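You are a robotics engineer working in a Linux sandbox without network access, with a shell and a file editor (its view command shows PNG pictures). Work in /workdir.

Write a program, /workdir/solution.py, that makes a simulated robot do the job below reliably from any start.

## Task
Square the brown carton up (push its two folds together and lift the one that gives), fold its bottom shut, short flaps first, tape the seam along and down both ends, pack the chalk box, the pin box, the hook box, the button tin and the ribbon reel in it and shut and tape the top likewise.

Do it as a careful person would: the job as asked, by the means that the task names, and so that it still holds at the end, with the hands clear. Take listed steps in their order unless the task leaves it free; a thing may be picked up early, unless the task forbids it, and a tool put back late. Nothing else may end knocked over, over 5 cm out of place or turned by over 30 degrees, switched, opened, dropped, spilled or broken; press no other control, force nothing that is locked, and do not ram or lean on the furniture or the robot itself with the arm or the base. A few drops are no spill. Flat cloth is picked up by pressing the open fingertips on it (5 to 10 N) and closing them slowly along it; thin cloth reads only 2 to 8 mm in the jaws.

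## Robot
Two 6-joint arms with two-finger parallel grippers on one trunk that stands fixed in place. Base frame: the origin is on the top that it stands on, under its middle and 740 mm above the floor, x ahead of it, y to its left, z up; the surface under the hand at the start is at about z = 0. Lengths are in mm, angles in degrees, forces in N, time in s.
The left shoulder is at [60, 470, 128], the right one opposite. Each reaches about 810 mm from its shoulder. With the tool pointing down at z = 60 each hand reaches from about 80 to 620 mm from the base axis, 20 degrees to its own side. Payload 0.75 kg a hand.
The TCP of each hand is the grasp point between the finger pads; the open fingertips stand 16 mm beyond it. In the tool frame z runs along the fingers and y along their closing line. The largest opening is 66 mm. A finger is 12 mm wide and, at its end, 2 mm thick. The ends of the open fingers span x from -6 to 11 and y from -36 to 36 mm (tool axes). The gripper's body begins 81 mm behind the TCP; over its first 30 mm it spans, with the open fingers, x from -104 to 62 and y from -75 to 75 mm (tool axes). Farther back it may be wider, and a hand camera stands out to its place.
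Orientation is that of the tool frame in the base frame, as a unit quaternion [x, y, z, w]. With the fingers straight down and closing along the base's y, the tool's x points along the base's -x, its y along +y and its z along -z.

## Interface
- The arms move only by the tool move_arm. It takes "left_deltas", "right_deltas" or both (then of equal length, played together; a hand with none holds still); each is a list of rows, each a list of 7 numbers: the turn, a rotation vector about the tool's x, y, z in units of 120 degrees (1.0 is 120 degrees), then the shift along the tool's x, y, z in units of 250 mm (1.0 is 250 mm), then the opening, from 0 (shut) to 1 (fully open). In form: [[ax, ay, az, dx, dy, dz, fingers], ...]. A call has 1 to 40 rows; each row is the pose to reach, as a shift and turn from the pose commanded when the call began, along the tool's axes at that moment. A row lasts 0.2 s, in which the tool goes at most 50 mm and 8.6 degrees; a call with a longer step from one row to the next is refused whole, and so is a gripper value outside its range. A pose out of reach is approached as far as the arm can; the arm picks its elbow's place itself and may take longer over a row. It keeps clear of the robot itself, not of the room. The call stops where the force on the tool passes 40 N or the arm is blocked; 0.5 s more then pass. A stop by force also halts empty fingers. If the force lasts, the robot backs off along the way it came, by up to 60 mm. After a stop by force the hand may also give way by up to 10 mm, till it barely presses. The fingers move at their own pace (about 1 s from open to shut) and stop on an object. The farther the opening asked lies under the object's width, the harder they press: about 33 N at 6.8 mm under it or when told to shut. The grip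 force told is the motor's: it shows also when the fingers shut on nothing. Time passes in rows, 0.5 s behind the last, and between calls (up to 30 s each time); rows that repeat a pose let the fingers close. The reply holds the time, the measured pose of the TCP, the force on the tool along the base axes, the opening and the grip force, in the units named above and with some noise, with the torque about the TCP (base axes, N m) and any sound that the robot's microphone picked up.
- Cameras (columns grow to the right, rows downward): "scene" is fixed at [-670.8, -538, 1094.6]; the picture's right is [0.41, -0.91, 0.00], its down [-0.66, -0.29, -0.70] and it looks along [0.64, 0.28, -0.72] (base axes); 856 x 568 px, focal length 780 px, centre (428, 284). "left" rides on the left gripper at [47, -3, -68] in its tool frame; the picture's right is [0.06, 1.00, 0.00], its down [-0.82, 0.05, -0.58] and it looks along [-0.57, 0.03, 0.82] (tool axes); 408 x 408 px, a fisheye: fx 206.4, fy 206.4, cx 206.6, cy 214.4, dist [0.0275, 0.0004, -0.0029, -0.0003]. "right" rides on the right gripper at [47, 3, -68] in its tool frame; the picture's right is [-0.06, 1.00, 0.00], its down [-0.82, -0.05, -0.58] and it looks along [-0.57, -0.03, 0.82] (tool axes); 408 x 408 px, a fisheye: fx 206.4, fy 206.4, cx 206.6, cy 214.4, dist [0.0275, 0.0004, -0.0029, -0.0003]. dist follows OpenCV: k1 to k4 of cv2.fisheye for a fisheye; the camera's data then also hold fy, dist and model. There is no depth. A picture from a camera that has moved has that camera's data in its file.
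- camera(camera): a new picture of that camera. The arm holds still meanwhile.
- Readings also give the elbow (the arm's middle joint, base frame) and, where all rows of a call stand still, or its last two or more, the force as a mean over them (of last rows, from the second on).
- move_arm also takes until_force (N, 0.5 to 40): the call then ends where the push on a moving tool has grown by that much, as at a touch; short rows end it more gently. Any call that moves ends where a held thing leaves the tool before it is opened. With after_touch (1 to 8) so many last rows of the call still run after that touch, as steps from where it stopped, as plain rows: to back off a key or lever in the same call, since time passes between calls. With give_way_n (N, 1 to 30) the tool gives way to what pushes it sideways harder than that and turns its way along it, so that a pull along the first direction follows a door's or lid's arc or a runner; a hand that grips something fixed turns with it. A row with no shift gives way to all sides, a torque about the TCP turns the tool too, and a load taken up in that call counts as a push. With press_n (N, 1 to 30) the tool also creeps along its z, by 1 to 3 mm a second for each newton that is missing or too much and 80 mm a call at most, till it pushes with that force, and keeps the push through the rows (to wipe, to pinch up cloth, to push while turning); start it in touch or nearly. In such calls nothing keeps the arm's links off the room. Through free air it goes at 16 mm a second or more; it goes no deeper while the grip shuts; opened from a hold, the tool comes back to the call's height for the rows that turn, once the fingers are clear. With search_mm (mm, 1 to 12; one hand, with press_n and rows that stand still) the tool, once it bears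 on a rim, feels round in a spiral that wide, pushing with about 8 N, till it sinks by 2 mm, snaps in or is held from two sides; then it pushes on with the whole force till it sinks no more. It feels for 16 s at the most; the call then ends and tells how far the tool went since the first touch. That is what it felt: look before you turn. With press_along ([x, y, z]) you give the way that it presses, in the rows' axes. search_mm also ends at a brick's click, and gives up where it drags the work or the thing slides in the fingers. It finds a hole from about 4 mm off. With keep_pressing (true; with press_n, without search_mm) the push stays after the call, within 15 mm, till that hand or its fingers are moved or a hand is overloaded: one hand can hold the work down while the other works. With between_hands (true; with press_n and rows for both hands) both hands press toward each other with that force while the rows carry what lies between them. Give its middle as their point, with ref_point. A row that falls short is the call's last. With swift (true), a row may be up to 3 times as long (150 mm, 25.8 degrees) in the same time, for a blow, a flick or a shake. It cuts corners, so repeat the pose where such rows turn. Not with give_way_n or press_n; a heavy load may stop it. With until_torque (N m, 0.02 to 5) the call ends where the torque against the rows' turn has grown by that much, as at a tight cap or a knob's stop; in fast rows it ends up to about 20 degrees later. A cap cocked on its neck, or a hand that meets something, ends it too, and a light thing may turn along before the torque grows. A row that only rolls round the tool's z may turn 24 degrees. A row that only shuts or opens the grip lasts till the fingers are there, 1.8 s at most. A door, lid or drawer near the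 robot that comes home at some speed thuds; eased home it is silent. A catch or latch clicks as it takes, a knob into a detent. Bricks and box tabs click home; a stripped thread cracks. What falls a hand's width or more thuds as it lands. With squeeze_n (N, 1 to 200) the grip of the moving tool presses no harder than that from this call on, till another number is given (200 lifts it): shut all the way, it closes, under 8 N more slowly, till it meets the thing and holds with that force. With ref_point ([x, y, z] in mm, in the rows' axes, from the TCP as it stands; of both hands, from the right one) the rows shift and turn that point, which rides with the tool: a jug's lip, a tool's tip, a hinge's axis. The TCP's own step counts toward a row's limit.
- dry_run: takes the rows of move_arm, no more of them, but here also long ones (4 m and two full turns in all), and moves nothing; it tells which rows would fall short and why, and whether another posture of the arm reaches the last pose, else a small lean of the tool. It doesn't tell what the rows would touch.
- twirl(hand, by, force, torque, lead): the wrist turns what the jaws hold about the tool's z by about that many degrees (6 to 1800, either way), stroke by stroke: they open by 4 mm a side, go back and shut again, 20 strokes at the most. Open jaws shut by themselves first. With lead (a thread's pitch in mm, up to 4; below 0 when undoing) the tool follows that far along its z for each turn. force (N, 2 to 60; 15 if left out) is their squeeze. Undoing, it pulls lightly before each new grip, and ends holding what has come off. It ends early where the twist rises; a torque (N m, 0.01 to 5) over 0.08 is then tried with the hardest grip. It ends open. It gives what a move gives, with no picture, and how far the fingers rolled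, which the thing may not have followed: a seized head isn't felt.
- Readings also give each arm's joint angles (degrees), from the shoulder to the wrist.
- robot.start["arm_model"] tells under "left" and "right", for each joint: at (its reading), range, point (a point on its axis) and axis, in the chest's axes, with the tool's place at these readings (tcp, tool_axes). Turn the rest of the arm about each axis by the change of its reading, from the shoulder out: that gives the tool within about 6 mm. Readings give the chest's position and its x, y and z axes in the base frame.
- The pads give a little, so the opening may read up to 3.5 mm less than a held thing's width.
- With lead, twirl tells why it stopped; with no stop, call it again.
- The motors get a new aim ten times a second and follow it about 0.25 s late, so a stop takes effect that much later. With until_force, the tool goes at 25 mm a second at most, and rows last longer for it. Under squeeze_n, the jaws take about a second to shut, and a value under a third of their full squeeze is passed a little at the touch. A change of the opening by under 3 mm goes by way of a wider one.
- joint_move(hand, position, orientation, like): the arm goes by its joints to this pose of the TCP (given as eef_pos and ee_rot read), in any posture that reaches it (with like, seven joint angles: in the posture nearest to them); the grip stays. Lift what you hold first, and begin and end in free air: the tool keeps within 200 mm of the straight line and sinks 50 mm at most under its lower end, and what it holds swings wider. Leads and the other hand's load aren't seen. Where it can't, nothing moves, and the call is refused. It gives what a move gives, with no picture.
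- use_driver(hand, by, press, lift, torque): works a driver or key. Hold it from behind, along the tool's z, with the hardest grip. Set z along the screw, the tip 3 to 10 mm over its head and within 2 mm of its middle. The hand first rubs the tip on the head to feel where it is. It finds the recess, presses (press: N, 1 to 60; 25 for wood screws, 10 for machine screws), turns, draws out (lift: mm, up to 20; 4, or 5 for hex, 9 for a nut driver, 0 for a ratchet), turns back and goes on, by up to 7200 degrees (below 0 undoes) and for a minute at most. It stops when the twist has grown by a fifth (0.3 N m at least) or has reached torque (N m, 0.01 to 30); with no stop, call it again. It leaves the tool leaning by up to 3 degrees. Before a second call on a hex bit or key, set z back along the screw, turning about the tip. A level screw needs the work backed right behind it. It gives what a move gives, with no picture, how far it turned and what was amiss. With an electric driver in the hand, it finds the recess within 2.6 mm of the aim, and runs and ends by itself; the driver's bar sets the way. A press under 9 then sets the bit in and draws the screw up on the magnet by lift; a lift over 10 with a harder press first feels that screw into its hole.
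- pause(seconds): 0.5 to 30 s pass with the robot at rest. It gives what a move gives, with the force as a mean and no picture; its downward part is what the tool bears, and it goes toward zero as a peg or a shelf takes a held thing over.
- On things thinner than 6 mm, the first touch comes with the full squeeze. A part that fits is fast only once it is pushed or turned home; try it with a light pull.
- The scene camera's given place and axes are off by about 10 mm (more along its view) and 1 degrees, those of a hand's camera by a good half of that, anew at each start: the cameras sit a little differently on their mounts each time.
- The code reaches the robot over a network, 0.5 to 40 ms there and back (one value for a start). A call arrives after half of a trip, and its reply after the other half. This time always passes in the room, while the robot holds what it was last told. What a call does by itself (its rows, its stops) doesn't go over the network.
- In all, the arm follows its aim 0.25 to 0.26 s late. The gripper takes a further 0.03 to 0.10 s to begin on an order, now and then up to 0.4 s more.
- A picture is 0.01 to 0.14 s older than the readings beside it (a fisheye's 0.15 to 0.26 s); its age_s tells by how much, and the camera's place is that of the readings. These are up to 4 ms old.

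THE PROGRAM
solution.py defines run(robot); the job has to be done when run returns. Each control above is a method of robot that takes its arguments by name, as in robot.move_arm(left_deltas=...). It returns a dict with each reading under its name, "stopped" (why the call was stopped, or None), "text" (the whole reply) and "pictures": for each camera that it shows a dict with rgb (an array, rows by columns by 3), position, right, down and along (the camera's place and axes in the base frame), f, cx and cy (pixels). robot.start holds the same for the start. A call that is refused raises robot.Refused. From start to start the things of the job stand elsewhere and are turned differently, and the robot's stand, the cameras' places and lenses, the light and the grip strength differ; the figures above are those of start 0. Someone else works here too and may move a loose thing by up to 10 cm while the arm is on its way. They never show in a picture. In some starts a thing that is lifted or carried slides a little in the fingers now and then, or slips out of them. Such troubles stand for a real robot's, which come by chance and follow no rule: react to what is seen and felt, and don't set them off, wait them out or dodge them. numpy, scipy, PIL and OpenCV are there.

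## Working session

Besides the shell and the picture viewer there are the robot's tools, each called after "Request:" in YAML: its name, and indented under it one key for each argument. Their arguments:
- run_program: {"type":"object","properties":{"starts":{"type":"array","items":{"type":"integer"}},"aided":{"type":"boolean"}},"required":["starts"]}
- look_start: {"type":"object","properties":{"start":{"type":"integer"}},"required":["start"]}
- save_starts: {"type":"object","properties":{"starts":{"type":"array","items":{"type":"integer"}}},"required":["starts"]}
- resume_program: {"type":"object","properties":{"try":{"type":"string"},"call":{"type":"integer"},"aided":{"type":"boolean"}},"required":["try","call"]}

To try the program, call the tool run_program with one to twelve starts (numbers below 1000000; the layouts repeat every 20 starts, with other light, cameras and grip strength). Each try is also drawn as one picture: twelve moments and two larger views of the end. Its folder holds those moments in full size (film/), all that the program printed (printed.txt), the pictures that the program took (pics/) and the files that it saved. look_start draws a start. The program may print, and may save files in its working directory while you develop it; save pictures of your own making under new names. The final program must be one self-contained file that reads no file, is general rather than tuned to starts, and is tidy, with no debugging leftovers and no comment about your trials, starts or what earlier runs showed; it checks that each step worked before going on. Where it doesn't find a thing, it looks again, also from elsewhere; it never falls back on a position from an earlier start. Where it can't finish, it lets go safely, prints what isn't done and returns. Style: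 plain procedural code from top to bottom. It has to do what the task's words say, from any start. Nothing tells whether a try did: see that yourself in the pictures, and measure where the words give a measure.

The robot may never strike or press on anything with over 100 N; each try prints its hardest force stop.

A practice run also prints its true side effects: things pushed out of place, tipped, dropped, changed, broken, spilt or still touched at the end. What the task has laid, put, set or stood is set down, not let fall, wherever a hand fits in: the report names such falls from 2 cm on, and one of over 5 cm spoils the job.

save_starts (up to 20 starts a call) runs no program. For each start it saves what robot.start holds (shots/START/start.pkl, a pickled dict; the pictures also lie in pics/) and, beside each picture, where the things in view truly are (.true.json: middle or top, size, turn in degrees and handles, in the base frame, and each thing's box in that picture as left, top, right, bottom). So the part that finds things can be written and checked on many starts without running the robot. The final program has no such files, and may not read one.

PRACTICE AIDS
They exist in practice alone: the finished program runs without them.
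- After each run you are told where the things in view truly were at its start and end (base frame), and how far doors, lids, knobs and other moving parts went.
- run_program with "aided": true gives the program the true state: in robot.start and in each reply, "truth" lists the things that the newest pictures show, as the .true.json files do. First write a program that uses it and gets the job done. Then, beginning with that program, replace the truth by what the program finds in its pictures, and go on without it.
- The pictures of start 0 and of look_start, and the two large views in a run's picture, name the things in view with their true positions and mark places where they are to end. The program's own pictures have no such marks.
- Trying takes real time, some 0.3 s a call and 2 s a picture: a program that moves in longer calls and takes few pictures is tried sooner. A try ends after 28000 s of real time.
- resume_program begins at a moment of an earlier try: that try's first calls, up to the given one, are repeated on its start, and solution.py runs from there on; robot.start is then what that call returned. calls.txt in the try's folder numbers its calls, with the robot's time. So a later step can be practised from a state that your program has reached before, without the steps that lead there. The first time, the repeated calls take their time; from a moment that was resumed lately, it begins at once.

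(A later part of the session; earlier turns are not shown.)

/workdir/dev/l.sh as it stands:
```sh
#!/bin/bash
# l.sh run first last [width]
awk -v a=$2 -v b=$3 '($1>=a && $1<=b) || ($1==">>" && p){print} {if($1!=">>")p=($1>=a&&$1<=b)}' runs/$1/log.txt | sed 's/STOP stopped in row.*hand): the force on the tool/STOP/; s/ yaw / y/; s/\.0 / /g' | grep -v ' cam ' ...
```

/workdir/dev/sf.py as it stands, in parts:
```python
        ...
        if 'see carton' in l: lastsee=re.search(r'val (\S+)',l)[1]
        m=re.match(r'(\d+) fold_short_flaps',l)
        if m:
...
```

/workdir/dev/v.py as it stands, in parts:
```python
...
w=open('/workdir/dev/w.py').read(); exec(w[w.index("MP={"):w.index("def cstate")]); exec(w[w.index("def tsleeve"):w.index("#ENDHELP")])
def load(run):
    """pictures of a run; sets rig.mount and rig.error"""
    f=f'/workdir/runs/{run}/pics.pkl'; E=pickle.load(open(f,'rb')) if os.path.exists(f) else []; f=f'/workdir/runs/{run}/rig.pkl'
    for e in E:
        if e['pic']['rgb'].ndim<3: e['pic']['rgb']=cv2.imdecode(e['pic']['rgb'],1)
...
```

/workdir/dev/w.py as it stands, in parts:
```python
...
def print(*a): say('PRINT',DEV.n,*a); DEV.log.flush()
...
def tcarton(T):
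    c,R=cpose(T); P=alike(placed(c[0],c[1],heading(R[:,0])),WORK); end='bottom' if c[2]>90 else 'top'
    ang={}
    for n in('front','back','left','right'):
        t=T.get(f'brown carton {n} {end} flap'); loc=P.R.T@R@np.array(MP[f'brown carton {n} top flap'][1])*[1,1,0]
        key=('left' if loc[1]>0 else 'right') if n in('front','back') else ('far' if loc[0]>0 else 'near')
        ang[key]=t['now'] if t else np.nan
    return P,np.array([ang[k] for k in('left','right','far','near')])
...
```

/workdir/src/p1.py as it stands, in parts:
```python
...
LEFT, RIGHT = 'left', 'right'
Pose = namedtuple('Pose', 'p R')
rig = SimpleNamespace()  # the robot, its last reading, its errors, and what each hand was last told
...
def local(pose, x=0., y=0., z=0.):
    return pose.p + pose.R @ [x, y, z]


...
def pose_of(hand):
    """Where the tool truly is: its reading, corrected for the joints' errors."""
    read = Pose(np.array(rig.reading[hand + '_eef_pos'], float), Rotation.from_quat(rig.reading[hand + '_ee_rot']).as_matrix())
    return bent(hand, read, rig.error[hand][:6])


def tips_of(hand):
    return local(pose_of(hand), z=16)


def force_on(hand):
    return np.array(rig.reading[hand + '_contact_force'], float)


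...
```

```bash
cd /workdir; for r in 119 168 139; do echo $r; grep -E '^[0-9]+ fold_short' runs/073_start$r/log.txt | sed -n 8,21p | sed 's/fold_short_flaps//; s/ w0//g; s/ v 0,0,-100//; s/ yaw / y/' | cut -c1-170; done; dev/l.sh 073_start132 36 57 150
```

```text
119
180  t288 l 312,2,220 e 3,4,3 F 3,-3,7 | r 107,-28,220 e 1,1,3 F -2,1,6 | c 204,-14,121 y6 bB=-33 fB=-35 lB=27 lW=89 rB=29  
181  t288 l 302,0,212 e 2,4,1 F 3,-3,5 | r 115,-28,204 e 1,2,-7 F 0,3,4 | c 204,-14,121 y6 bB=-33 fB=-35 lB=37 lW=89 rB=41  
182  t289 l 297,1,207 e 4,3,3 F 3,-4,5 | r 115,-28,203 e -5,2,-2 F -2,4,4 | c 204,-14,121 y6 bB=-33 fB=-35 lB=41 lW=89 rB=40  
183  t290 l 300,7,205 e 12,7,6 F 4,0,3 | r 114,-27,203 e -11,4,-1 F -5,2,5 | c 205,-12,121 y6 bB=-33 fB=-35 lB=39 lW=89 rB=39  
184  t291 l 300,10,204 e 16,8,9 F 6,0,3 | r 120,-28,201 e -11,4,-2 F -4,3,5 | c 205,-11,121 y7 bB=-33 fB=-35 lB=41 lW=88 rB=52  
185  t292 l 294,9,203 e 17,8,13 F 5,3,4 | r 131,-29,193 e -10,4,-5 F -3,4,5 | c 203,-12,121 y8 bB=-33 fB=-34 lB=51 lW=91 rB=73  
186  t293 l 286,5,194 e 19,8,11 F 3,4,3 | r 141,-30,188 e -9,4,-5 F -2,4,3 | c 200,-13,122 y9 bB=-33 fB=-34 lB=71 lW=93 rB=83  
187  t293 l 284,5,189 e 18,7,11 F 4,4,5 | r 142,-30,187 e -10,5,-2 F -2,2,6 | c 199,-13,121 y9 bB=-33 fB=-34 lB=81 lW=94 rB=84  
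188  t294 l 284,6,187 e 19,8,16 F 4,4,9 | r 140,-29,187 e -10,6,2 F -3,-2,11 | c 199,-12,121 y9 bB=-33 fB=-34 lB=84 lW=94 rB=84  
189  t295 l 284,6,187 e 21,7,21 F 2,9,19 | r 139,-30,186 e -9,5,8 F -5,-9,23 | c 199,-12,121 y9 bB=-33 fB=-34 lB=84 lW=94 rB=84  
190  t296 l 273,0,164 e 9,1,8 F 1,1,7 | r 143,-32,155 e -5,4,-10 F 1,0,4 | c 198,-13,121 y8 bB=-33 fB=-34 lB=116 lW=92 rB=115  
191  t297 l 271,-1,149 e 6,-1,3 F -1,-2,3 | r 141,-32,149 e -7,3,1 F 1,-2,1 | c 198,-13,121 y8 bB=-33 fB=-34 lB=130 lW=92 rB=121  
192  t298 l 278,1,142 e 5,-2,4 F 0,-4,3 | r 136,-32,145 e -6,2,0 F 1,-2,1 | c 199,-13,121 y8 bB=-33 fB=-34 lB=140 lW=92 rB=127  
193  t299 l 286,3,138 e 4,-3,5 F -1,-3,2 | r 131,-32,140 e -3,1,-1 F 2,0,2 | c 202,-12,122 y7 bB=-33 fB=-34 lB=147 lW=89 rB=137  
168
164  t262 l 313,0,226 e 0,4,4 F 4,-5,6 | r 90,-31,227 e 1,0,4 F -1,2,8 | c 195,-18,121 y8 bB=-32 fB=-35 lB=21 lW=89 rB=18  
165  t263 l 303,-1,219 e 1,3,4 F 2,-4,4 | r 96,-33,219 e -2,-2,4 F -1,2,6 | c 195,-18,121 y8 bB=-32 fB=-35 lB=30 lW=89 rB=26  
166  t264 l 295,0,210 e 1,3,1 F 2,-5,4 | r 108,-33,208 e 2,0,0 F -1,3,5 | c 195,-18,121 y8 bB=-32 fB=-35 lB=38 lW=89 rB=38  
167  t265 l 292,3,206 e 3,4,3 F 3,-5,4 | r 110,-33,204 e -4,0,1 F -2,4,6 | c 194,-17,121 y8 bB=-32 fB=-35 lB=40 lW=88 rB=40  
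168  t266 l 295,7,205 e 12,7,6 F 5,-2,3 | r 109,-34,204 e -11,1,4 F -4,5,6 | c 194,-17,121 y9 bB=-32 fB=-35 lB=38 lW=88 rB=40  
169  t266 l 294,9,204 e 16,8,8 F 6,1,5 | r 117,-35,197 e -9,2,-1 F -4,4,5 | c 194,-16,121 y9 bB=-32 fB=-35 lB=41 lW=88 rB=60  
170  t268 l 285,8,203 e 17,8,13 F 6,0,6 | r 126,-37,193 e -8,2,0 F -3,3,5 | c 186,-20,121 y12 bB=-32 fB=-35 lB=44 lW=92 rB=76  
171  t268 l 281,7,198 e 21,9,14 F 5,1,6 | r 137,-40,186 e -5,1,-4 F -1,2,3 | c 172,-24,121 y13 bB=-32 fB=-35 lB=36 lW=91 rB=85  
172  t269 l 275,6,187 e 17,7,9 F 4,2,4 | r 139,-40,182 e -5,1,-4 F 0,3,2 | in 173,-25,161 y-168.0 bB=-32 fB=-35 lB=22 lW=75 rB=44 rT=7  
173  t270 l 273,6,183 e 16,6,12 F 3,2,4 | r 134,-39,177 e -6,1,-6 F 1,3,1 | in 175,-25,161 y-168.0 bB=-32 fB=-35 lB=21 lW=71 rB=42 rT=8  
174  t270 l 274,6,183 e 18,5,18 F 4,2,16 | r 135,-40,172 e -1,0,-7 F 1,2,1 | in 175,-25,161 y-168.0 bB=-32 fB=-35 lB=21 lW=71 rB=42 rT=8  
175  t271 l 274,6,182 e 18,4,26 F 4,4,23 | r 137,-40,169 e 1,0,-3 F 2,1,4 | in 175,-25,161 y-168.0 bB=-32 fB=-35 lB=22 lW=71 rB=42 rT=8  
176  t272 l 278,6,163 e 21,3,17 F 2,1,13 | r 136,-39,162 e 1,0,-2 F 5,-2,7 | in 174,-23,161 y-168.0 bB=-32 fB=-35 lB=25 lW=69 rB=45 rT=12  
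177  t273 l 281,4,158 e 17,0,22 F 3,1,16 | r 138,-40,154 e 10,-2,2 F 8,-6,11 | in 174,-23,161 y-168.0 bB=-34 fB=-35 lB=35 lW=69 rB=51 rT=12  
139
194  t302 l 303,15,220 e 1,3,3 F 2,-2,6 | r 103,-45,218 e 2,0,3 F -2,-2,4 | c 199,-15,121 y13 bB=-35 fB=-32 lB=29 lW=85 rB=29  
195  t302 l 293,12,212 e 1,3,2 F 1,-2,6 | r 113,-42,207 e 3,2,-2 F 1,2,4 | c 200,-15,121 y13 bB=-35 fB=-32 lB=38 lW=85 rB=40  
196  t303 l 288,12,206 e 3,3,3 F 5,-5,5 | r 115,-42,204 e -2,1,0 F -1,4,4 | c 199,-15,121 y13 bB=-35 fB=-32 lB=42 lW=85 rB=41  
197  t304 l 290,14,205 e 10,4,7 F 4,-3,5 | r 113,-43,204 e -9,2,2 F -4,3,5 | c 199,-14,121 y13 bB=-35 fB=-32 lB=42 lW=85 rB=40  
198  t305 l 289,15,203 e 12,5,8 F 7,-3,7 | r 120,-43,200 e -8,3,0 F -5,3,5 | c 198,-14,121 y13 bB=-35 fB=-32 lB=48 lW=85 rB=55  
199  t306 l 282,16,194 e 13,6,4 F 7,-4,6 | r 127,-42,193 e -10,3,-2 F -4,2,5 | c 199,-14,121 y13 bB=-35 fB=-32 lB=70 lW=85 rB=70  
200  t307 l 273,12,195 e 12,4,12 F 4,1,4 | r 136,-43,188 e -8,2,-2 F -3,2,4 | c 197,-15,121 y15 bB=-35 fB=-32 lB=73 lW=86 rB=81  
201  t307 l 270,12,188 e 13,5,9 F 3,1,4 | r 138,-43,185 e -10,2,-1 F -3,2,5 | c 197,-15,121 y15 bB=-35 fB=-32 lB=83 lW=87 rB=84  
202  t308 l 267,10,180 e 10,4,9 F 3,1,4 | r 139,-42,180 e -8,3,-1 F -2,2,4 | c 196,-15,121 y14 bB=-35 fB=-32 lB=94 lW=87 rB=90  
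203  t309 l 266,10,173 e 9,3,9 F 2,-1,5 | r 139,-43,173 e -8,2,-3 F -2,3,4 | c 197,-15,121 y15 bB=-35 fB=-32 lB=102 lW=87 rB=98  
204  t310 l 265,9,164 e 7,1,9 F 0,0,5 | r 139,-43,167 e -7,1,0 F 0,1,5 | c 196,-16,121 y15 bB=-35 fB=-32 lB=112 lW=87 rB=105  
205  t311 l 266,9,154 e 5,-1,8 F -1,0,4 | r 137,-43,158 e -7,1,0 F 1,0,4 | c 197,-15,121 y15 bB=-35 fB=-32 lB=122 lW=87 rB=115  
206  t312 l 271,10,146 e 4,-1,8 F -2,-3,3 | r 134,-44,147 e -5,0,-1 F 1,1,4 | c 196,-15,121 y15 bB=-35 fB=-32 lB=134 lW=88 rB=127  
207  t312 l 276,11,141 e 1,-3,11 F -3,-1,3 | r 129,-44,141 e -4,0,2 F 2,-1,2 | c 196,-15,122 y14 bB=-35 fB=-32 lB=142 lW=88 rB=136  
36 drag t49 l 214,101,104 e -73,-77,-181 F 0,0,1 w62 | B 212,119 -98 in 96,-221,79 y-98 lW=2  
37 drag t50 l 213,99,57 e 2,-2,-41 F 0,-1,7 w62 | B 212,119 -98 in 96,-221,79 y-98 lW=2  
38 drag t51 l 211,97,56 e -3,-3,-1 F -2,-1,14 w62 | B 212,119 -98 in 96,-221,79 y-98 lW=2  
39 drag t52 l 209,97,45 e -3,-5,-3 F 1,-1,-2 w62 | B 212,119 -98 in 96,-221,79 y-98 lW=2 STOP changed  
40 drag t55 l 210,94,31 e 1,-3,-14 F -1,1,0 w62 | B 212,119 -98 in 96,-221,79 y-98 lW=2 STOP changed  
41 drag t55 l 210,94,32 e 0,1,0 F 0,-5,12 w62 | B 212,119 -98 in 96,-221,79 y-98 lW=2  
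42 drag t56 l 210,94,32 e -2,-7,8 F -1,-2,16 w62 | B 212,119 -98 in 96,-221,79 y-98 lW=2  
43 drag t57 l 210,95,32 e -2,-7,11 F 0,-8,13 w61 | B 212,119 -98 in 96,-221,79 y-98 lW=2  
44 drag t58 l 210,123,32 e -3,16,12 F 1,-8,15 w61 | B 212,146 -98 in 96,-221,79 y-98 lW=2  
45 drag t59 l 206,151,32 e -3,14,13 F 2,-6,19 w61 | B 209,174 -98 in 96,-221,79 y-98 lW=2  
46 drag t60 l 198,180,32 e -3,15,12 F 3,-7,16 w61 | B 201,203 -99 in 96,-221,79 y-98 lW=2  
47 drag t62 l 191,203,32 e -1,11,9 F 3,-7,18 w61 | B 195,219 -98 in 96,-221,79 y-98 lW=2  
48 drag t63 l 186,227,32 e 1,11,8 F 2,-9,18 w61 | B 191,242 -98 in 96,-221,79 y-98 lW=2  
49 drag t64 l 183,252,32 e 3,11,7 F 4,-9,20 w60 | B 188,266 -98 in 96,-221,79 y-98 lW=2  
50 drag t65 l 176,281,32 e 2,12,5 F 3,-9,20 w60 | B 182,292 -98 in 96,-221,79 y-98   
51 drag t66 l 175,282,31 e 9,-13,3 F 3,-7,17 w61 | B 182,292 -98 in 96,-221,79 y-98   
52 drag t67 l 175,283,31 e 10,-12,2 F 4,-6,15 w61 | B 182,292 -98 in 96,-221,79 y-98   
53 drag t68 l 172,288,90 e 7,-6,60 F 0,-1,-2 w62 | B 182,292 -98 in 96,-221,79 y-98   
54 see_goods t71 l 216,248,287 e 41,-35,185 F -1,2,-2 w66 | B 182,292 -98 in 96,-221,79 y-98   
56 see_goods t74 l 267,313,279 e 49,77,-11 F 3,-1,2 w66 | B 182,292 -98 in 96,-221,79 y-98   
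>>   57 see board err 0,3,1 m0.92 pics 2 val  true 
>>   57 item chalk box err -1,4,1 m0.91
>>   57 item button tin err 1,3,0 m0.78
>>   57 item hook box err 0,2,1 m0.81
>>   57 item ribbon reel err -3,-1,0 m0.32
```

```bash
cd /workdir; cat dev/v.py | head -40; cat > dev/sf3.py <<'E'
import sys,pickle,glob
sys.path.insert(0,'dev')
from v import *
for run in sys.argv[1:]:
    load(run); print(run)
    C=[c for c in pickle.load(open(f'runs/{run}/calls.pkl','rb')) if c['label'].endswith('fold_short_flaps')]
    P0=None
    for c in C[5:19]:
        rig.reading=c['read']; T={t['name']:t for t in c['read']['truth']}
        try: P,ang=tcarton(T)
        except Exception: break
        P0=P0 or P; s=''
        for h,side,k in ((LEFT,1,2),(RIGHT,-1,3)):
            q=(tips_of(h)-P.p)@P.R; aim=Pose(*c['aim'][h]); w=(local(aim,z=16)-P.p)@P.R; F=force_on(h)@P.R; z=pose_of(h).R[:,2]@P.R
            s+=f" | in {110-q[0]*side:4.0f} h {q[2]-162.5:3.0f} b {q[1]*side:3.0f} sl {np.degrees(np.arctan2(-z[0]*side,-z[2])):3.0f} aim {110-w[0]*side:3.0f} {w[2]-162.5:3.0f} {w[1]*side:3.0f} F {F[0]*side:2.0f} {F[2]:2.0f} {F[1]*side:2.0f} A {ang[k]:3.0f}"
        print(c['n'],s,'| da %.0f W %.0f'%(((P.p-P0.p)@P0.R)[0],T['brown carton left wall']['now']))
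E
OMP_NUM_THREADS=1 python3 dev/sf3.py 073_start168 073_start139 072_start162 072_start170
```

```text
"""offline helpers for perception"""
import sys,pickle,glob,cv2,numpy as np,time,os
sys.path.insert(0,'/workdir/dev')
import chk
g=chk.load('src/p1.py','src/p2.py','src/p3.py'); globals().update(g)
w=open('/workdir/dev/w.py').read(); exec(w[w.index("MP={"):w.index("def cstate")]); exec(w[w.index("def tsleeve"):w.index("#ENDHELP")])
def load(run):
    """pictures of a run; sets rig.mount and rig.error"""
    f=f'/workdir/runs/{run}/pics.pkl'; E=pickle.load(open(f,'rb')) if os.path.exists(f) else []; f=f'/workdir/runs/{run}/rig.pkl'
    for e in E:
        if e['pic']['rgb'].ndim<3: e['pic']['rgb']=cv2.imdecode(e['pic']['rgb'],1)
    if os.path.exists(f):
        m,rig.error=pickle.load(open(f,'rb')); rig.mount={h:Pose(*v) for h,v in m.items()}
    else:
        rig.error={h:np.zeros(12) for h in SHOULDER}; rig.mount={}
        for e in E[:2]:
            h=e['cam']; rig.reading=e['read']; t=pose_of(h); c=camera_pose(e['pic']); rig.mount[h]=Pose(t.R.T@(c.p-t.p),t.R.T@c.R)
    return E
def V(e): return corrected(view_of(e['pic'],e['cam']),rig.error[e['cam']])
def draw(e,view,faces,im=None,col=(0,255,0),k=2):
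    if im is None: im=cv2.resize(e['pic']['rgb'][:,:,::-1],None,fx=k,fy=k,interpolation=cv2.INTER_CUBIC)
    if len(faces):
        p,a,vis,sil=rims_from(view.p,faces)
        for u,s in zip(project(view,p[vis]),sil[vis]): cv2.circle(im,tuple(((u+0.5)*k).astype(int)),1,col if s else (255,0,255),-1)
    return im
def sheet(ims,cols,out='/tmp/s.png',crop=None):
    if crop: ims=[i[crop[0]:crop[1],crop[2]:crop[3]] for i in ims]
    ims=ims+[ims[0]*0]*(-len(ims)%cols); cv2.imwrite(out,np.vstack([np.hstack(ims[i:i+cols]) for i in range(0,len(ims),cols)]))
def I(v): return ' '.join(f'{x:5.1f}' for x in v)
def runs(pat): return sorted(f.split('/')[-2] for f in glob.glob(f'/workdir/runs/{pat}/calls.pkl'))
073_start168
162  | in  -35 h  52 b  -4 sl -21 aim -36  51  -7 F  4  3 -6 A   6 | in  -20 h  52 b  -8 sl -20 aim -21  52 -10 F  2  0 -1 A   4 | da 0 W 89
163  | in  -28 h  52 b  -5 sl -21 aim -25  50  -9 F  4  4 -5 A  11 | in  -12 h  52 b  -8 sl -20 aim -13  50  -9 F  3  2 -0 A   9 | da 1 W 89
164  | in  -16 h  49 b  -4 sl -21 aim -14  45  -8 F  4  6 -5 A  21 | in   -1 h  50 b  -7 sl -20 aim  -2  46  -7 F  1  8 -2 A  18 | da 1 W 89
165  | in   -5 h  43 b  -3 sl -21 aim  -4  39  -6 F  2  4 -4 A  30 | in    5 h  43 b  -5 sl -20 aim   8  39  -6 F  1  6 -2 A  26 | da 1 W 89
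166  | in    4 h  33 b  -1 sl -18 aim   4  32  -4 F  2  4 -5 A  38 | in   18 h  31 b  -3 sl -17 aim  15  32  -3 F  0  5 -3 A  38 | da 1 W 89
167  | in    7 h  29 b  -0 sl -14 aim  10  26  -4 F  3  4 -5 A  40 | in   21 h  27 b  -2 sl -13 aim  25  25  -0 F  2  6 -4 A  40 | da 0 W 88
168  | in    5 h  28 b   4 sl  -9 aim  17  22  -1 F  4  3 -3 A  38 | in   21 h  27 b  -1 sl  -9 aim  31  23   2 F  3  6 -5 A  40 | da 1 W 88
169  | in    6 h  27 b   4 sl  -6 aim  22  18  -1 F  6  5 -0 A  41 | in   30 h  19 b   1 sl  -4 aim  38  20   4 F  3  5 -5 A  60 | da 0 W 88
170  | in    7 h  26 b  -0 sl   0 aim  24  13  -4 F  6  6 -1 A  44 | in   49 h  15 b  -0 sl   2 aim  56  15   3 F  2  5 -4 A  76 | da -8 W 92
171  | in   -2 h  21 b   1 sl   5 aim  20   7  -2 F  5  6 -0 A  36 | in   74 h   9 b   2 sl   7 aim  78  12   4 F  1  3 -3 A  85 | da -22 W 91
172  | in  -12 h  10 b  12 sl   8 aim   5  -0   7 F  4  4  1 A  22 | in   96 h   4 b   7 sl  11 aim  99   8   8 F -1  2 -3 A  44 | da -41 W 75
173  | in  -13 h   6 b  14 sl  13 aim   3  -7  11 F  3  4  1 A  21 | in   97 h  -0 b   7 sl  15 aim 102   5   9 F -1  1 -3 A  42 | da -45 W 71
174  | in  -13 h   6 b  14 sl  13 aim   6 -12  12 F  4 16  2 A  21 | in   98 h  -5 b   7 sl  15 aim 100   2   8 F -1  1 -2 A  42 | da -45 W 71
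175  | in  -13 h   6 b  14 sl  13 aim   6 -21  12 F  4 23  3 A  22 | in  100 h  -8 b   7 sl  16 aim  99  -5   7 F -3  4 -1 A  42 | da -45 W 71
073_start139
192  | in  -26 h  51 b  -0 sl -22 aim -24  50  -3 F  3  4 -4 A  10 | in  -14 h  51 b   3 sl -21 aim -16  48   2 F  3  5  5 A  12 | da 0 W 84
193  | in  -17 h  49 b   1 sl -22 aim -13  46  -3 F  4  6 -3 A  18 | in   -5 h  47 b   4 sl -21 aim  -6  43   3 F  2  6  2 A  21 | da -0 W 84
194  | in   -3 h  44 b   1 sl -22 aim  -1  40  -1 F  2  6 -2 A  29 | in    4 h  41 b   3 sl -21 aim   3  38   3 F  2  4  1 A  29 | da 0 W 85
195  | in    8 h  35 b   0 sl -18 aim   9  34  -2 F  1  6 -2 A  38 | in   15 h  30 b   2 sl -17 aim  11  32   4 F -1  4 -1 A  40 | da 0 W 85
196  | in   13 h  29 b   1 sl -14 aim  17  26  -1 F  4  5 -6 A  42 | in   18 h  27 b   3 sl -14 aim  19  27   5 F  0  4 -4 A  41 | da 0 W 85
197  | in   11 h  28 b   2 sl -10 aim  22  21   0 F  4  5 -4 A  42 | in   18 h  27 b   3 sl -10 aim  25  25   7 F  3  5 -3 A  40 | da -0 W 85
198  | in   14 h  25 b   2 sl  -6 aim  26  18   1 F  6  7 -4 A  48 | in   25 h  22 b   5 sl  -5 aim  32  22  10 F  4  5 -4 A  55 | da -0 W 85
199  | in   21 h  16 b   4 sl  -1 aim  34  12   2 F  6  6 -5 A  70 | in   33 h  16 b   6 sl  -1 aim  42  17  12 F  3  5 -3 A  70 | da -0 W 85
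200  | in   31 h  17 b   1 sl   4 aim  42   5   1 F  4  4 -0 A  73 | in   45 h  11 b   7 sl   5 aim  52  13  11 F  2  4 -3 A  81 | da -2 W 86
201  | in   35 h  11 b   1 sl   9 aim  48   1   0 F  3  4 -0 A  83 | in   48 h   8 b   7 sl  10 aim  57   8  12 F  2  5 -2 A  84 | da -2 W 87
202  | in   39 h   3 b   1 sl  14 aim  49  -7   1 F  3  4  0 A  94 | in   53 h   3 b   7 sl  16 aim  58   4  12 F  1  4 -3 A  90 | da -3 W 87
203  | in   40 h  -4 b   1 sl  14 aim  51 -14   1 F  1  5 -2 A 102 | in   52 h  -4 b   6 sl  16 aim  59  -1  11 F  1  4 -3 A  98 | da -3 W 87
204  | in   41 h -13 b   1 sl  15 aim  48 -22   2 F -0  5 -0 A 112 | in   51 h -10 b   7 sl  16 aim  58 -10  10 F -1  5 -1 A 105 | da -3 W 87
205  | in   40 h -23 b   0 sl  13 aim  46 -31   2 F -1  4  0 A 122 | in   49 h -19 b   6 sl  13 aim  56 -19  10 F -1  4  0 A 115 | da -3 W 87
072_start162
177  | in  -25 h  52 b   7 sl -22 aim -24  50   4 F  4  4 -4 A  10 | in  -15 h  52 b   5 sl -21 aim -15  49   7 F  3  4  3 A  13 | da 0 W 84
178  | in  -18 h  51 b   7 sl -23 aim -13  45   4 F  4  7 -2 A  16 | in   -4 h  49 b   5 sl -21 aim  -4  44   7 F  1  7  2 A  22 | da -0 W 84
179  | in   -2 h  41 b   4 sl -22 aim  -2  38   3 F  2  5 -2 A  30 | in    5 h  41 b   5 sl -21 aim   6  38   7 F  2  6  1 A  31 | da -0 W 84
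180  | in    4 h  37 b   1 sl -19 aim   6  30   1 F  3  2 -1 A  33 | in   16 h  32 b   2 sl -18 aim  16  31   6 F  1  4 -1 A  40 | da -3 W 86
181  | in   13 h  29 b  -0 sl -14 aim  13  25   0 F  2  4 -3 A  40 | in   17 h  27 b   1 sl -14 aim  24  25   6 F  2  6 -2 A  41 | da -3 W 86
182  | in   10 h  27 b   2 sl -10 aim  20  19   0 F  5  3 -2 A  37 | in   17 h  27 b   1 sl -10 aim  30  22   8 F  4  7 -3 A  42 | da -2 W 87
183  | in   10 h  27 b   2 sl  -6 aim  24  15  -0 F  5  3 -1 A  39 | in   25 h  19 b   2 sl  -6 aim  38  19  10 F  6  6 -5 A  66 | da -2 W 86
184  | in   12 h  25 b  -1 sl  -2 aim  27  10  -2 F  6  6 -1 A  45 | in   45 h  15 b   2 sl   1 aim  54  15  10 F  2  4 -3 A  81 | da -6 W 89
185  | in   17 h  17 b  -2 sl   4 aim  36   3  -4 F  4  6  3 A  65 | in   56 h  10 b   3 sl   6 aim  65  12  10 F  0  2 -4 A  88 | da -9 W 91
186  | in   19 h  11 b  -3 sl   9 aim  36  -2  -5 F  4  5  3 A  78 | in   59 h   5 b   2 sl  11 aim  69   8   9 F -0  4 -2 A  93 | da -12 W 92
187  | in   20 h   7 b  -4 sl  14 aim  39  -8  -5 F  3  7  4 A  87 | in   61 h   4 b   0 sl  16 aim  68   4   7 F  0  5 -2 A  94 | da -13 W 92
188  | in   21 h   7 b  -4 sl  14 aim  41 -13  -3 F  5 14  2 A  87 | in   63 h  -1 b  -2 sl  16 aim  69   0   3 F  0  5 -0 A  99 | da -13 W 92
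189  | in   38 h -13 b  -6 sl  16 aim  41 -21  -3 F -1  4 -1 A 115 | in   62 h -10 b  -3 sl  16 aim  67  -9   4 F  1  4 -0 A 107 | da -13 W 92
190  | in   33 h -27 b  -5 sl  14 aim  40 -31  -2 F -1  4 -3 A 133 | in   58 h -21 b  -3 sl  14 aim  66 -19   3 F -1  3 -1 A 117 | da -13 W 92
072_start170
186  | in  -26 h  52 b   8 sl -22 aim -25  50   5 F  2  6 -2 A  11 | in  -13 h  51 b   7 sl -21 aim -15  49   7 F  3  4  5 A  12 | da 0 W 86
187  | in  -13 h  49 b   7 sl -22 aim -13  45   5 F  3  7 -2 A  21 | in   -4 h  47 b   6 sl -21 aim  -5  44   6 F  3  6  2 A  20 | da 0 W 87
188  | in   -4 h  44 b   6 sl -22 aim  -3  38   3 F  2  6 -1 A  30 | in    5 h  40 b   5 sl -21 aim   4  38   5 F  2  5  3 A  29 | da -0 W 87
189  | in    9 h  35 b   3 sl -19 aim   7  32   2 F  2  5 -2 A  39 | in   14 h  35 b   3 sl -18 aim  10  33   6 F  1  5 -1 A  35 | da 2 W 89
190  | in   12 h  29 b   3 sl -15 aim  15  24   1 F  2  5 -4 A  42 | in   19 h  26 b   3 sl -14 aim  18  28   6 F -0  4 -3 A  40 | da 1 W 89
191  | in   11 h  28 b   3 sl -11 aim  20  19   1 F  4  6 -3 A  42 | in   18 h  26 b   3 sl -10 aim  24  23   8 F  2  6 -3 A  39 | da 1 W 89
192  | in   14 h  24 b   4 sl  -7 aim  26  16   1 F  6  6 -3 A  51 | in   24 h  22 b   3 sl  -6 aim  29  21   9 F  3  5 -4 A  52 | da 1 W 89
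193  | in   21 h  19 b   4 sl  -2 aim  35  10   1 F  7  5 -2 A  67 | in   31 h  16 b   3 sl  -1 aim  38  17  10 F  4  5 -4 A  68 | da 1 W 89
194  | in   31 h  18 b   1 sl   4 aim  44   5  -1 F  4  4  1 A  73 | in   46 h  10 b   3 sl   5 aim  49  12   9 F  1  5 -4 A  80 | da -1 W 92
195  | in   37 h  11 b   0 sl   9 aim  49   0  -1 F  5  5  0 A  83 | in   48 h   6 b   4 sl  10 aim  55   8  10 F  1  5 -2 A  85 | da -1 W 92
196  | in   40 h   4 b  -0 sl  14 aim  50  -7  -1 F  1  5  0 A  92 | in   51 h   2 b   3 sl  15 aim  55   4   9 F  0  4 -3 A  91 | da -1 W 92
197  | in   42 h  -5 b  -0 sl  14 aim  51 -15  -2 F  2  5 -1 A 103 | in   51 h  -2 b   3 sl  15 aim  55  -1   9 F  1  4 -0 A  95 | da -1 W 92
198  | in   42 h -14 b  -1 sl  14 aim  49 -24  -1 F  0  4 -0 A 112 | in   50 h  -8 b   3 sl  16 aim  54  -8   7 F  1  5 -0 A 103 | da -1 W 92
199  | in   42 h -24 b  -1 sl  12 aim  46 -32  -0 F -2  4 -1 A 122 | in   47 h -20 b   3 sl  13 aim  53 -19   7 F -0  5  0 A 116 | da -1 W 92
```

```bash
cd /workdir; export OMP_NUM_THREADS=1; cat dev/moved.py; for r in 069 070 072 073; do python3 dev/moved.py $r 2>&1 | cut -c1-170 | head -14; done
```

```text
"""when bystanders (leaflet, clothes...) moved"""
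import sys,glob,pickle,numpy as np
for d in sorted(glob.glob('/workdir/runs/'+sys.argv[1]+'*/calls.pkl')):
    C=pickle.load(open(d,'rb')); P=pickle.load(open(d.replace('calls','pics'),'rb'))
    ev=sorted([(c['n'],c['label'],c['read'].get('truth',[])) for c in C]+[(p['n'],p['label'],list(p['truth'].values())) for p in P],key=lambda e:e[0])
    last={}; out=[]
    for n,lab,T in ev:
        for t in T:
            k=t['name']
            if k.startswith('brown') or k in('red tape gun','trimmings board','chalk box','pin box','hook box','button tin','ribbon reel'): continue
            p=np.array(t.get('centre') or t.get('top'))
            if k in last and np.linalg.norm(p-last[k][0])>3: out.append(f"{k} {last[k][1]}->{n} {lab} {np.round(p-last[k][0])} yaw {t.get('yaw')}")
            last[k]=(p,n,lab)
    print(d.split('/')[3],out[:8])
069_start120 []
069_start121 []
069_start122 []
069_start123 []
069_start125 []
069_start126 []
069_start127 []
069_start129 []
069_start132 []
069_start133 []
069_start135 ['carton leaflet 733->734 slide_carton [ -4. -19.   0.] yaw -78.0']
069_start139 []
070_start140 []
070_start141 []
070_start142 []
070_start144 []
070_start145 []
070_start147 ['carton leaflet 72->73 bring_sleeve/drag [ 5. -1.  0.] yaw -86.0']
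070_start148 []
070_start151 []
070_start154 []
070_start156 []
070_start157 []
070_start158 ['carton leaflet 767->814 fold_long_flaps [80.  2.  0.] yaw -112.0']
072_start160 []
072_start161 []
072_start162 []
072_start163 []
072_start164 ['carton leaflet 81->416 see_goods [77.  0.  0.] yaw -98.0']
072_start165 []
072_start166 []
072_start167 ['carton leaflet 333->346  [4. 0. 0.] yaw -86.0']
072_start168 []
072_start169 []
072_start170 []
072_start171 []
073_start105 []
073_start119 []
073_start132 []
073_start133 []
073_start139 []
073_start142 []
073_start144 []
073_start160 []
073_start163 []
073_start165 []
073_start168 []
073_start169 []
```

```bash
cd /workdir; export OMP_NUM_THREADS=1; python3 - <<'E'
import pickle,glob,numpy as np
for lab in ('bring_to_work','fold_short_flaps'):
    out=[]
    for f in sorted(glob.glob('runs/072*/calls.pkl')):
        C=[c for c in pickle.load(open(f,'rb')) if c['label'].endswith(lab)]
        for part in ([c for c in C if c['n']<480],[c for c in C if c['n']>=480]):
            out.append(int(max([np.linalg.norm(c['read'][h+'_contact_force']) for c in part for h in('left','right')] or [0])))
    print(lab,out)
E
grep -E '^[0-9]+ fold_short' runs/072_start170/log.txt | tail -22 | sed 's/fold_short_flaps//; s/ w0//g; s/ v 0,0,-\?100//; s/ yaw / y/' | cut -c1-170; cat dev/ed.py; cat dev/jump.py | head -20
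```

```text
bring_to_work [8, 3, 10, 6, 6, 4, 6, 4, 4, 7, 0, 0, 6, 5, 9, 7, 5, 4, 6, 11, 8, 7, 7, 7]
fold_short_flaps [31, 9, 8, 8, 14, 9, 28, 9, 8, 8, 37, 0, 10, 7, 11, 9, 38, 9, 27, 8, 9, 9, 10, 9]
566  t966 l 346,33,153 e 4,0,-11 F -2,3,-1 | r 56,-53,156 e -5,1,-3 F 0,0,1 | c 198,-13,47 y13 bT=-57 fT=-58 lB=90 lW=92 rB=90  
567  t967 l 338,29,153 e -7,-2,-5 F 1,-2,1 | r 66,-53,151 e 8,1,-7 F 0,-3,-2 | c 198,-13,47 y13 bT=-57 fT=-58 lB=90 lW=92 rB=90  
568  t968 l 330,26,151 e -4,-1,-5 F 4,-1,5 | r 75,-49,152 e 6,2,-4 F -2,-3,0 | c 198,-13,47 y13 bT=-57 fT=-58 lB=90 lT=5 lW=92 rB=90 rT=7  
569  t969 l 321,24,150 e 1,0,-6 F 4,-1,5 | r 83,-46,151 e 1,1,-6 F -3,-4,1 | c 198,-13,47 y13 bT=-57 fT=-58 lB=90 lT=11 lW=92 rB=90 rT=14  
570  t970 l 310,23,145 e 1,1,-9 F 3,-2,4 | r 93,-44,149 e 1,0,-6 F -2,-7,3 | c 198,-13,47 y13 bT=-57 fT=-58 lB=90 lT=19 lW=92 rB=90 rT=24  
571  t970 l 305,21,143 e 5,3,-8 F 4,-2,2 | r 101,-43,145 e 0,0,-6 F -3,-4,3 | c 198,-13,47 y13 bT=-57 fT=-58 lB=90 lT=26 lW=92 rB=90 rT=28  
572  t972 l 294,18,140 e 3,2,-9 F 3,0,3 | r 111,-38,139 e 2,3,-8 F 0,0,4 | c 198,-13,47 y13 bT=-57 fT=-58 lB=90 lT=34 lW=92 rB=90 rT=35  
573  t972 l 289,16,136 e 6,3,-8 F 3,1,3 | r 115,-37,130 e -1,2,-11 F 0,4,2 | c 198,-13,47 y13 bT=-57 fT=-58 lB=90 lT=40 lW=92 rB=90 rT=39  
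574  t973 l 287,15,134 e 11,5,-6 F 4,1,8 | r 113,-38,130 e -8,2,-6 F -2,1,6 | c 198,-13,47 y13 bT=-57 fT=-58 lB=90 lT=39 lW=92 rB=90 rT=42  
575  t974 l 284,15,130 e 12,5,-4 F 5,1,6 | r 117,-36,126 e -8,4,-9 F -4,1,5 | c 198,-13,47 y13 bT=-57 fT=-58 lB=90 lT=51 lW=92 rB=90 rT=52  
576  t975 l 282,14,125 e 15,6,-2 F 5,3,4 | r 121,-36,119 e -11,4,-11 F -6,2,3 | c 198,-13,47 y13 bT=-57 fT=-58 lB=90 lT=66 lW=92 rB=90 rT=62  
577  t975 l 272,11,117 e 13,4,-3 F 2,2,4 | r 130,-35,116 e -10,4,-10 F -3,3,4 | c 198,-13,47 y13 bT=-57 fT=-58 lB=90 lT=75 lW=92 rB=90 rT=78  
578  t976 l 266,8,111 e 11,2,-2 F 1,1,5 | r 135,-35,111 e -10,4,-11 F -3,2,4 | c 198,-13,47 y13 bT=-57 fT=-58 lB=90 lT=83 lW=92 rB=90 rT=88  
579  t977 l 262,9,104 e 9,3,-3 F 1,1,3 | r 137,-36,106 e -9,4,-12 F -1,4,3 | c 198,-13,47 y13 bT=-57 fT=-58 lB=90 lT=89 lW=92 rB=90 rT=95  
580  t978 l 263,9,99 e 7,1,-4 F 0,2,6 | r 138,-35,104 e -8,3,-9 F -2,2,6 | c 198,-13,47 y13 fB=90 fT=-58 lB=90 lT=92 lW=92 rB=90 rT=101  
581  t978 l 264,9,90 e 5,0,-5 F 0,0,4 | r 138,-35,95 e -5,3,-9 F -1,-1,5 | c 198,-13,47 y13 bB=90 fB=90 lB=90 lT=102 lW=92 rB=90 rT=110  
582  t979 l 267,9,82 e 4,-1,-5 F -2,1,4 | r 137,-35,85 e -5,2,-8 F 2,2,3 | c 198,-13,47 y13 bB=90 fB=90 lB=90 lT=113 lW=92 rB=90 rT=120  
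583  t980 l 272,11,73 e 2,-1,-6 F -1,-1,3 | r 131,-36,75 e -4,2,-7 F 3,0,4 | c 198,-13,47 y13 bB=90 fB=90 lB=90 lT=128 lW=92 rB=90 rT=132  
584  t981 l 277,12,69 e 0,-2,-3 F -2,-1,2 | r 124,-37,70 e -4,2,-3 F 2,0,5 | c 198,-13,47 y13 bB=90 fB=90 lB=90 lT=139 lW=92 rB=90 rT=140  
585  t982 l 283,14,64 e -1,-3,-3 F -1,-2,3 | r 117,-39,64 e -3,1,-4 F 3,2,6 | c 198,-13,47 y13 bB=90 fB=90 lB=90 lT=151 lW=92 rB=90 rT=150  
586  t997 l 284,15,63 e -8,-5,0 F -3,-2,4 | r 118,-39,63 e 4,3,1 F 3,2,5 | c 198,-13,47 y13 bB=90 fB=90 lB=90 lT=151 lW=92 rB=90 rT=152  
587  t1000 l 280,13,201 e -12,-6,138 F 0,-2,-2 | r 123,-38,207 e 10,4,145 F -1,0,-2 | c 198,-13,47 y13 bT=-57 fT=-58 lB=90 lT=92 lW=92 rB=90 rT=92  
def edit(path, *pairs):
    s=open(path).read()
    for old,new in pairs:
        assert s.count(old)==1,(path,old,s.count(old))
        s=s.replace(old,new)
    open(path,'w').write(s)
def between(path,a,b):
    s=open(path).read(); i=s.index(a); return s[i:s.index(b,i)] if b else s[i:]
import sys,glob,pickle,numpy as np
for d in sorted(glob.glob('/workdir/runs/'+sys.argv[1]+'*/calls.pkl')):
    try: C=pickle.load(open(d,'rb')); P=pickle.load(open(d.replace('calls','pics'),'rb'))
    except Exception as x: continue
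    ev=sorted([(c['n'],c['label'],{t['name']:t for t in c['read'].get('truth',[])},c['read']) for c in C]+[(p['n'],p['label'],p['truth'],None) for p in P],key=lambda e:e[0])
    last={}; out=[]
    for n,lab,T,r in ev:
        for k,t in T.items():
            if k not in('red tape gun','trimmings board','chalk box','pin box','hook box','button tin','ribbon reel','brown carton inside','carton leaflet'): continue
            p=np.array(t.get('centre') or t.get('top'))
            if k in last and np.linalg.norm(p-last[k][0])>15:
                skip=any(s in lab or s in last[k][2] for s in('drag','slide','pick','place','tape','put_gun','take_gun')) if 'carton' not in k else not('calib' in lab or 'slide_board' in lab or 'see_' in lab and 'see_' in last[k][2])
                if not skip: out.append(f"{k} {last[k][1]}->{n} {lab} {np.round(p-last[k][0])}")
            last[k]=(p,n,lab)
        if r and r['stopped'] and 'left the' in r['stopped']: out.append(f'{n} {lab} {r["stopped"]}')
    print(d.split('/')[3],len(C),out[:5])
```

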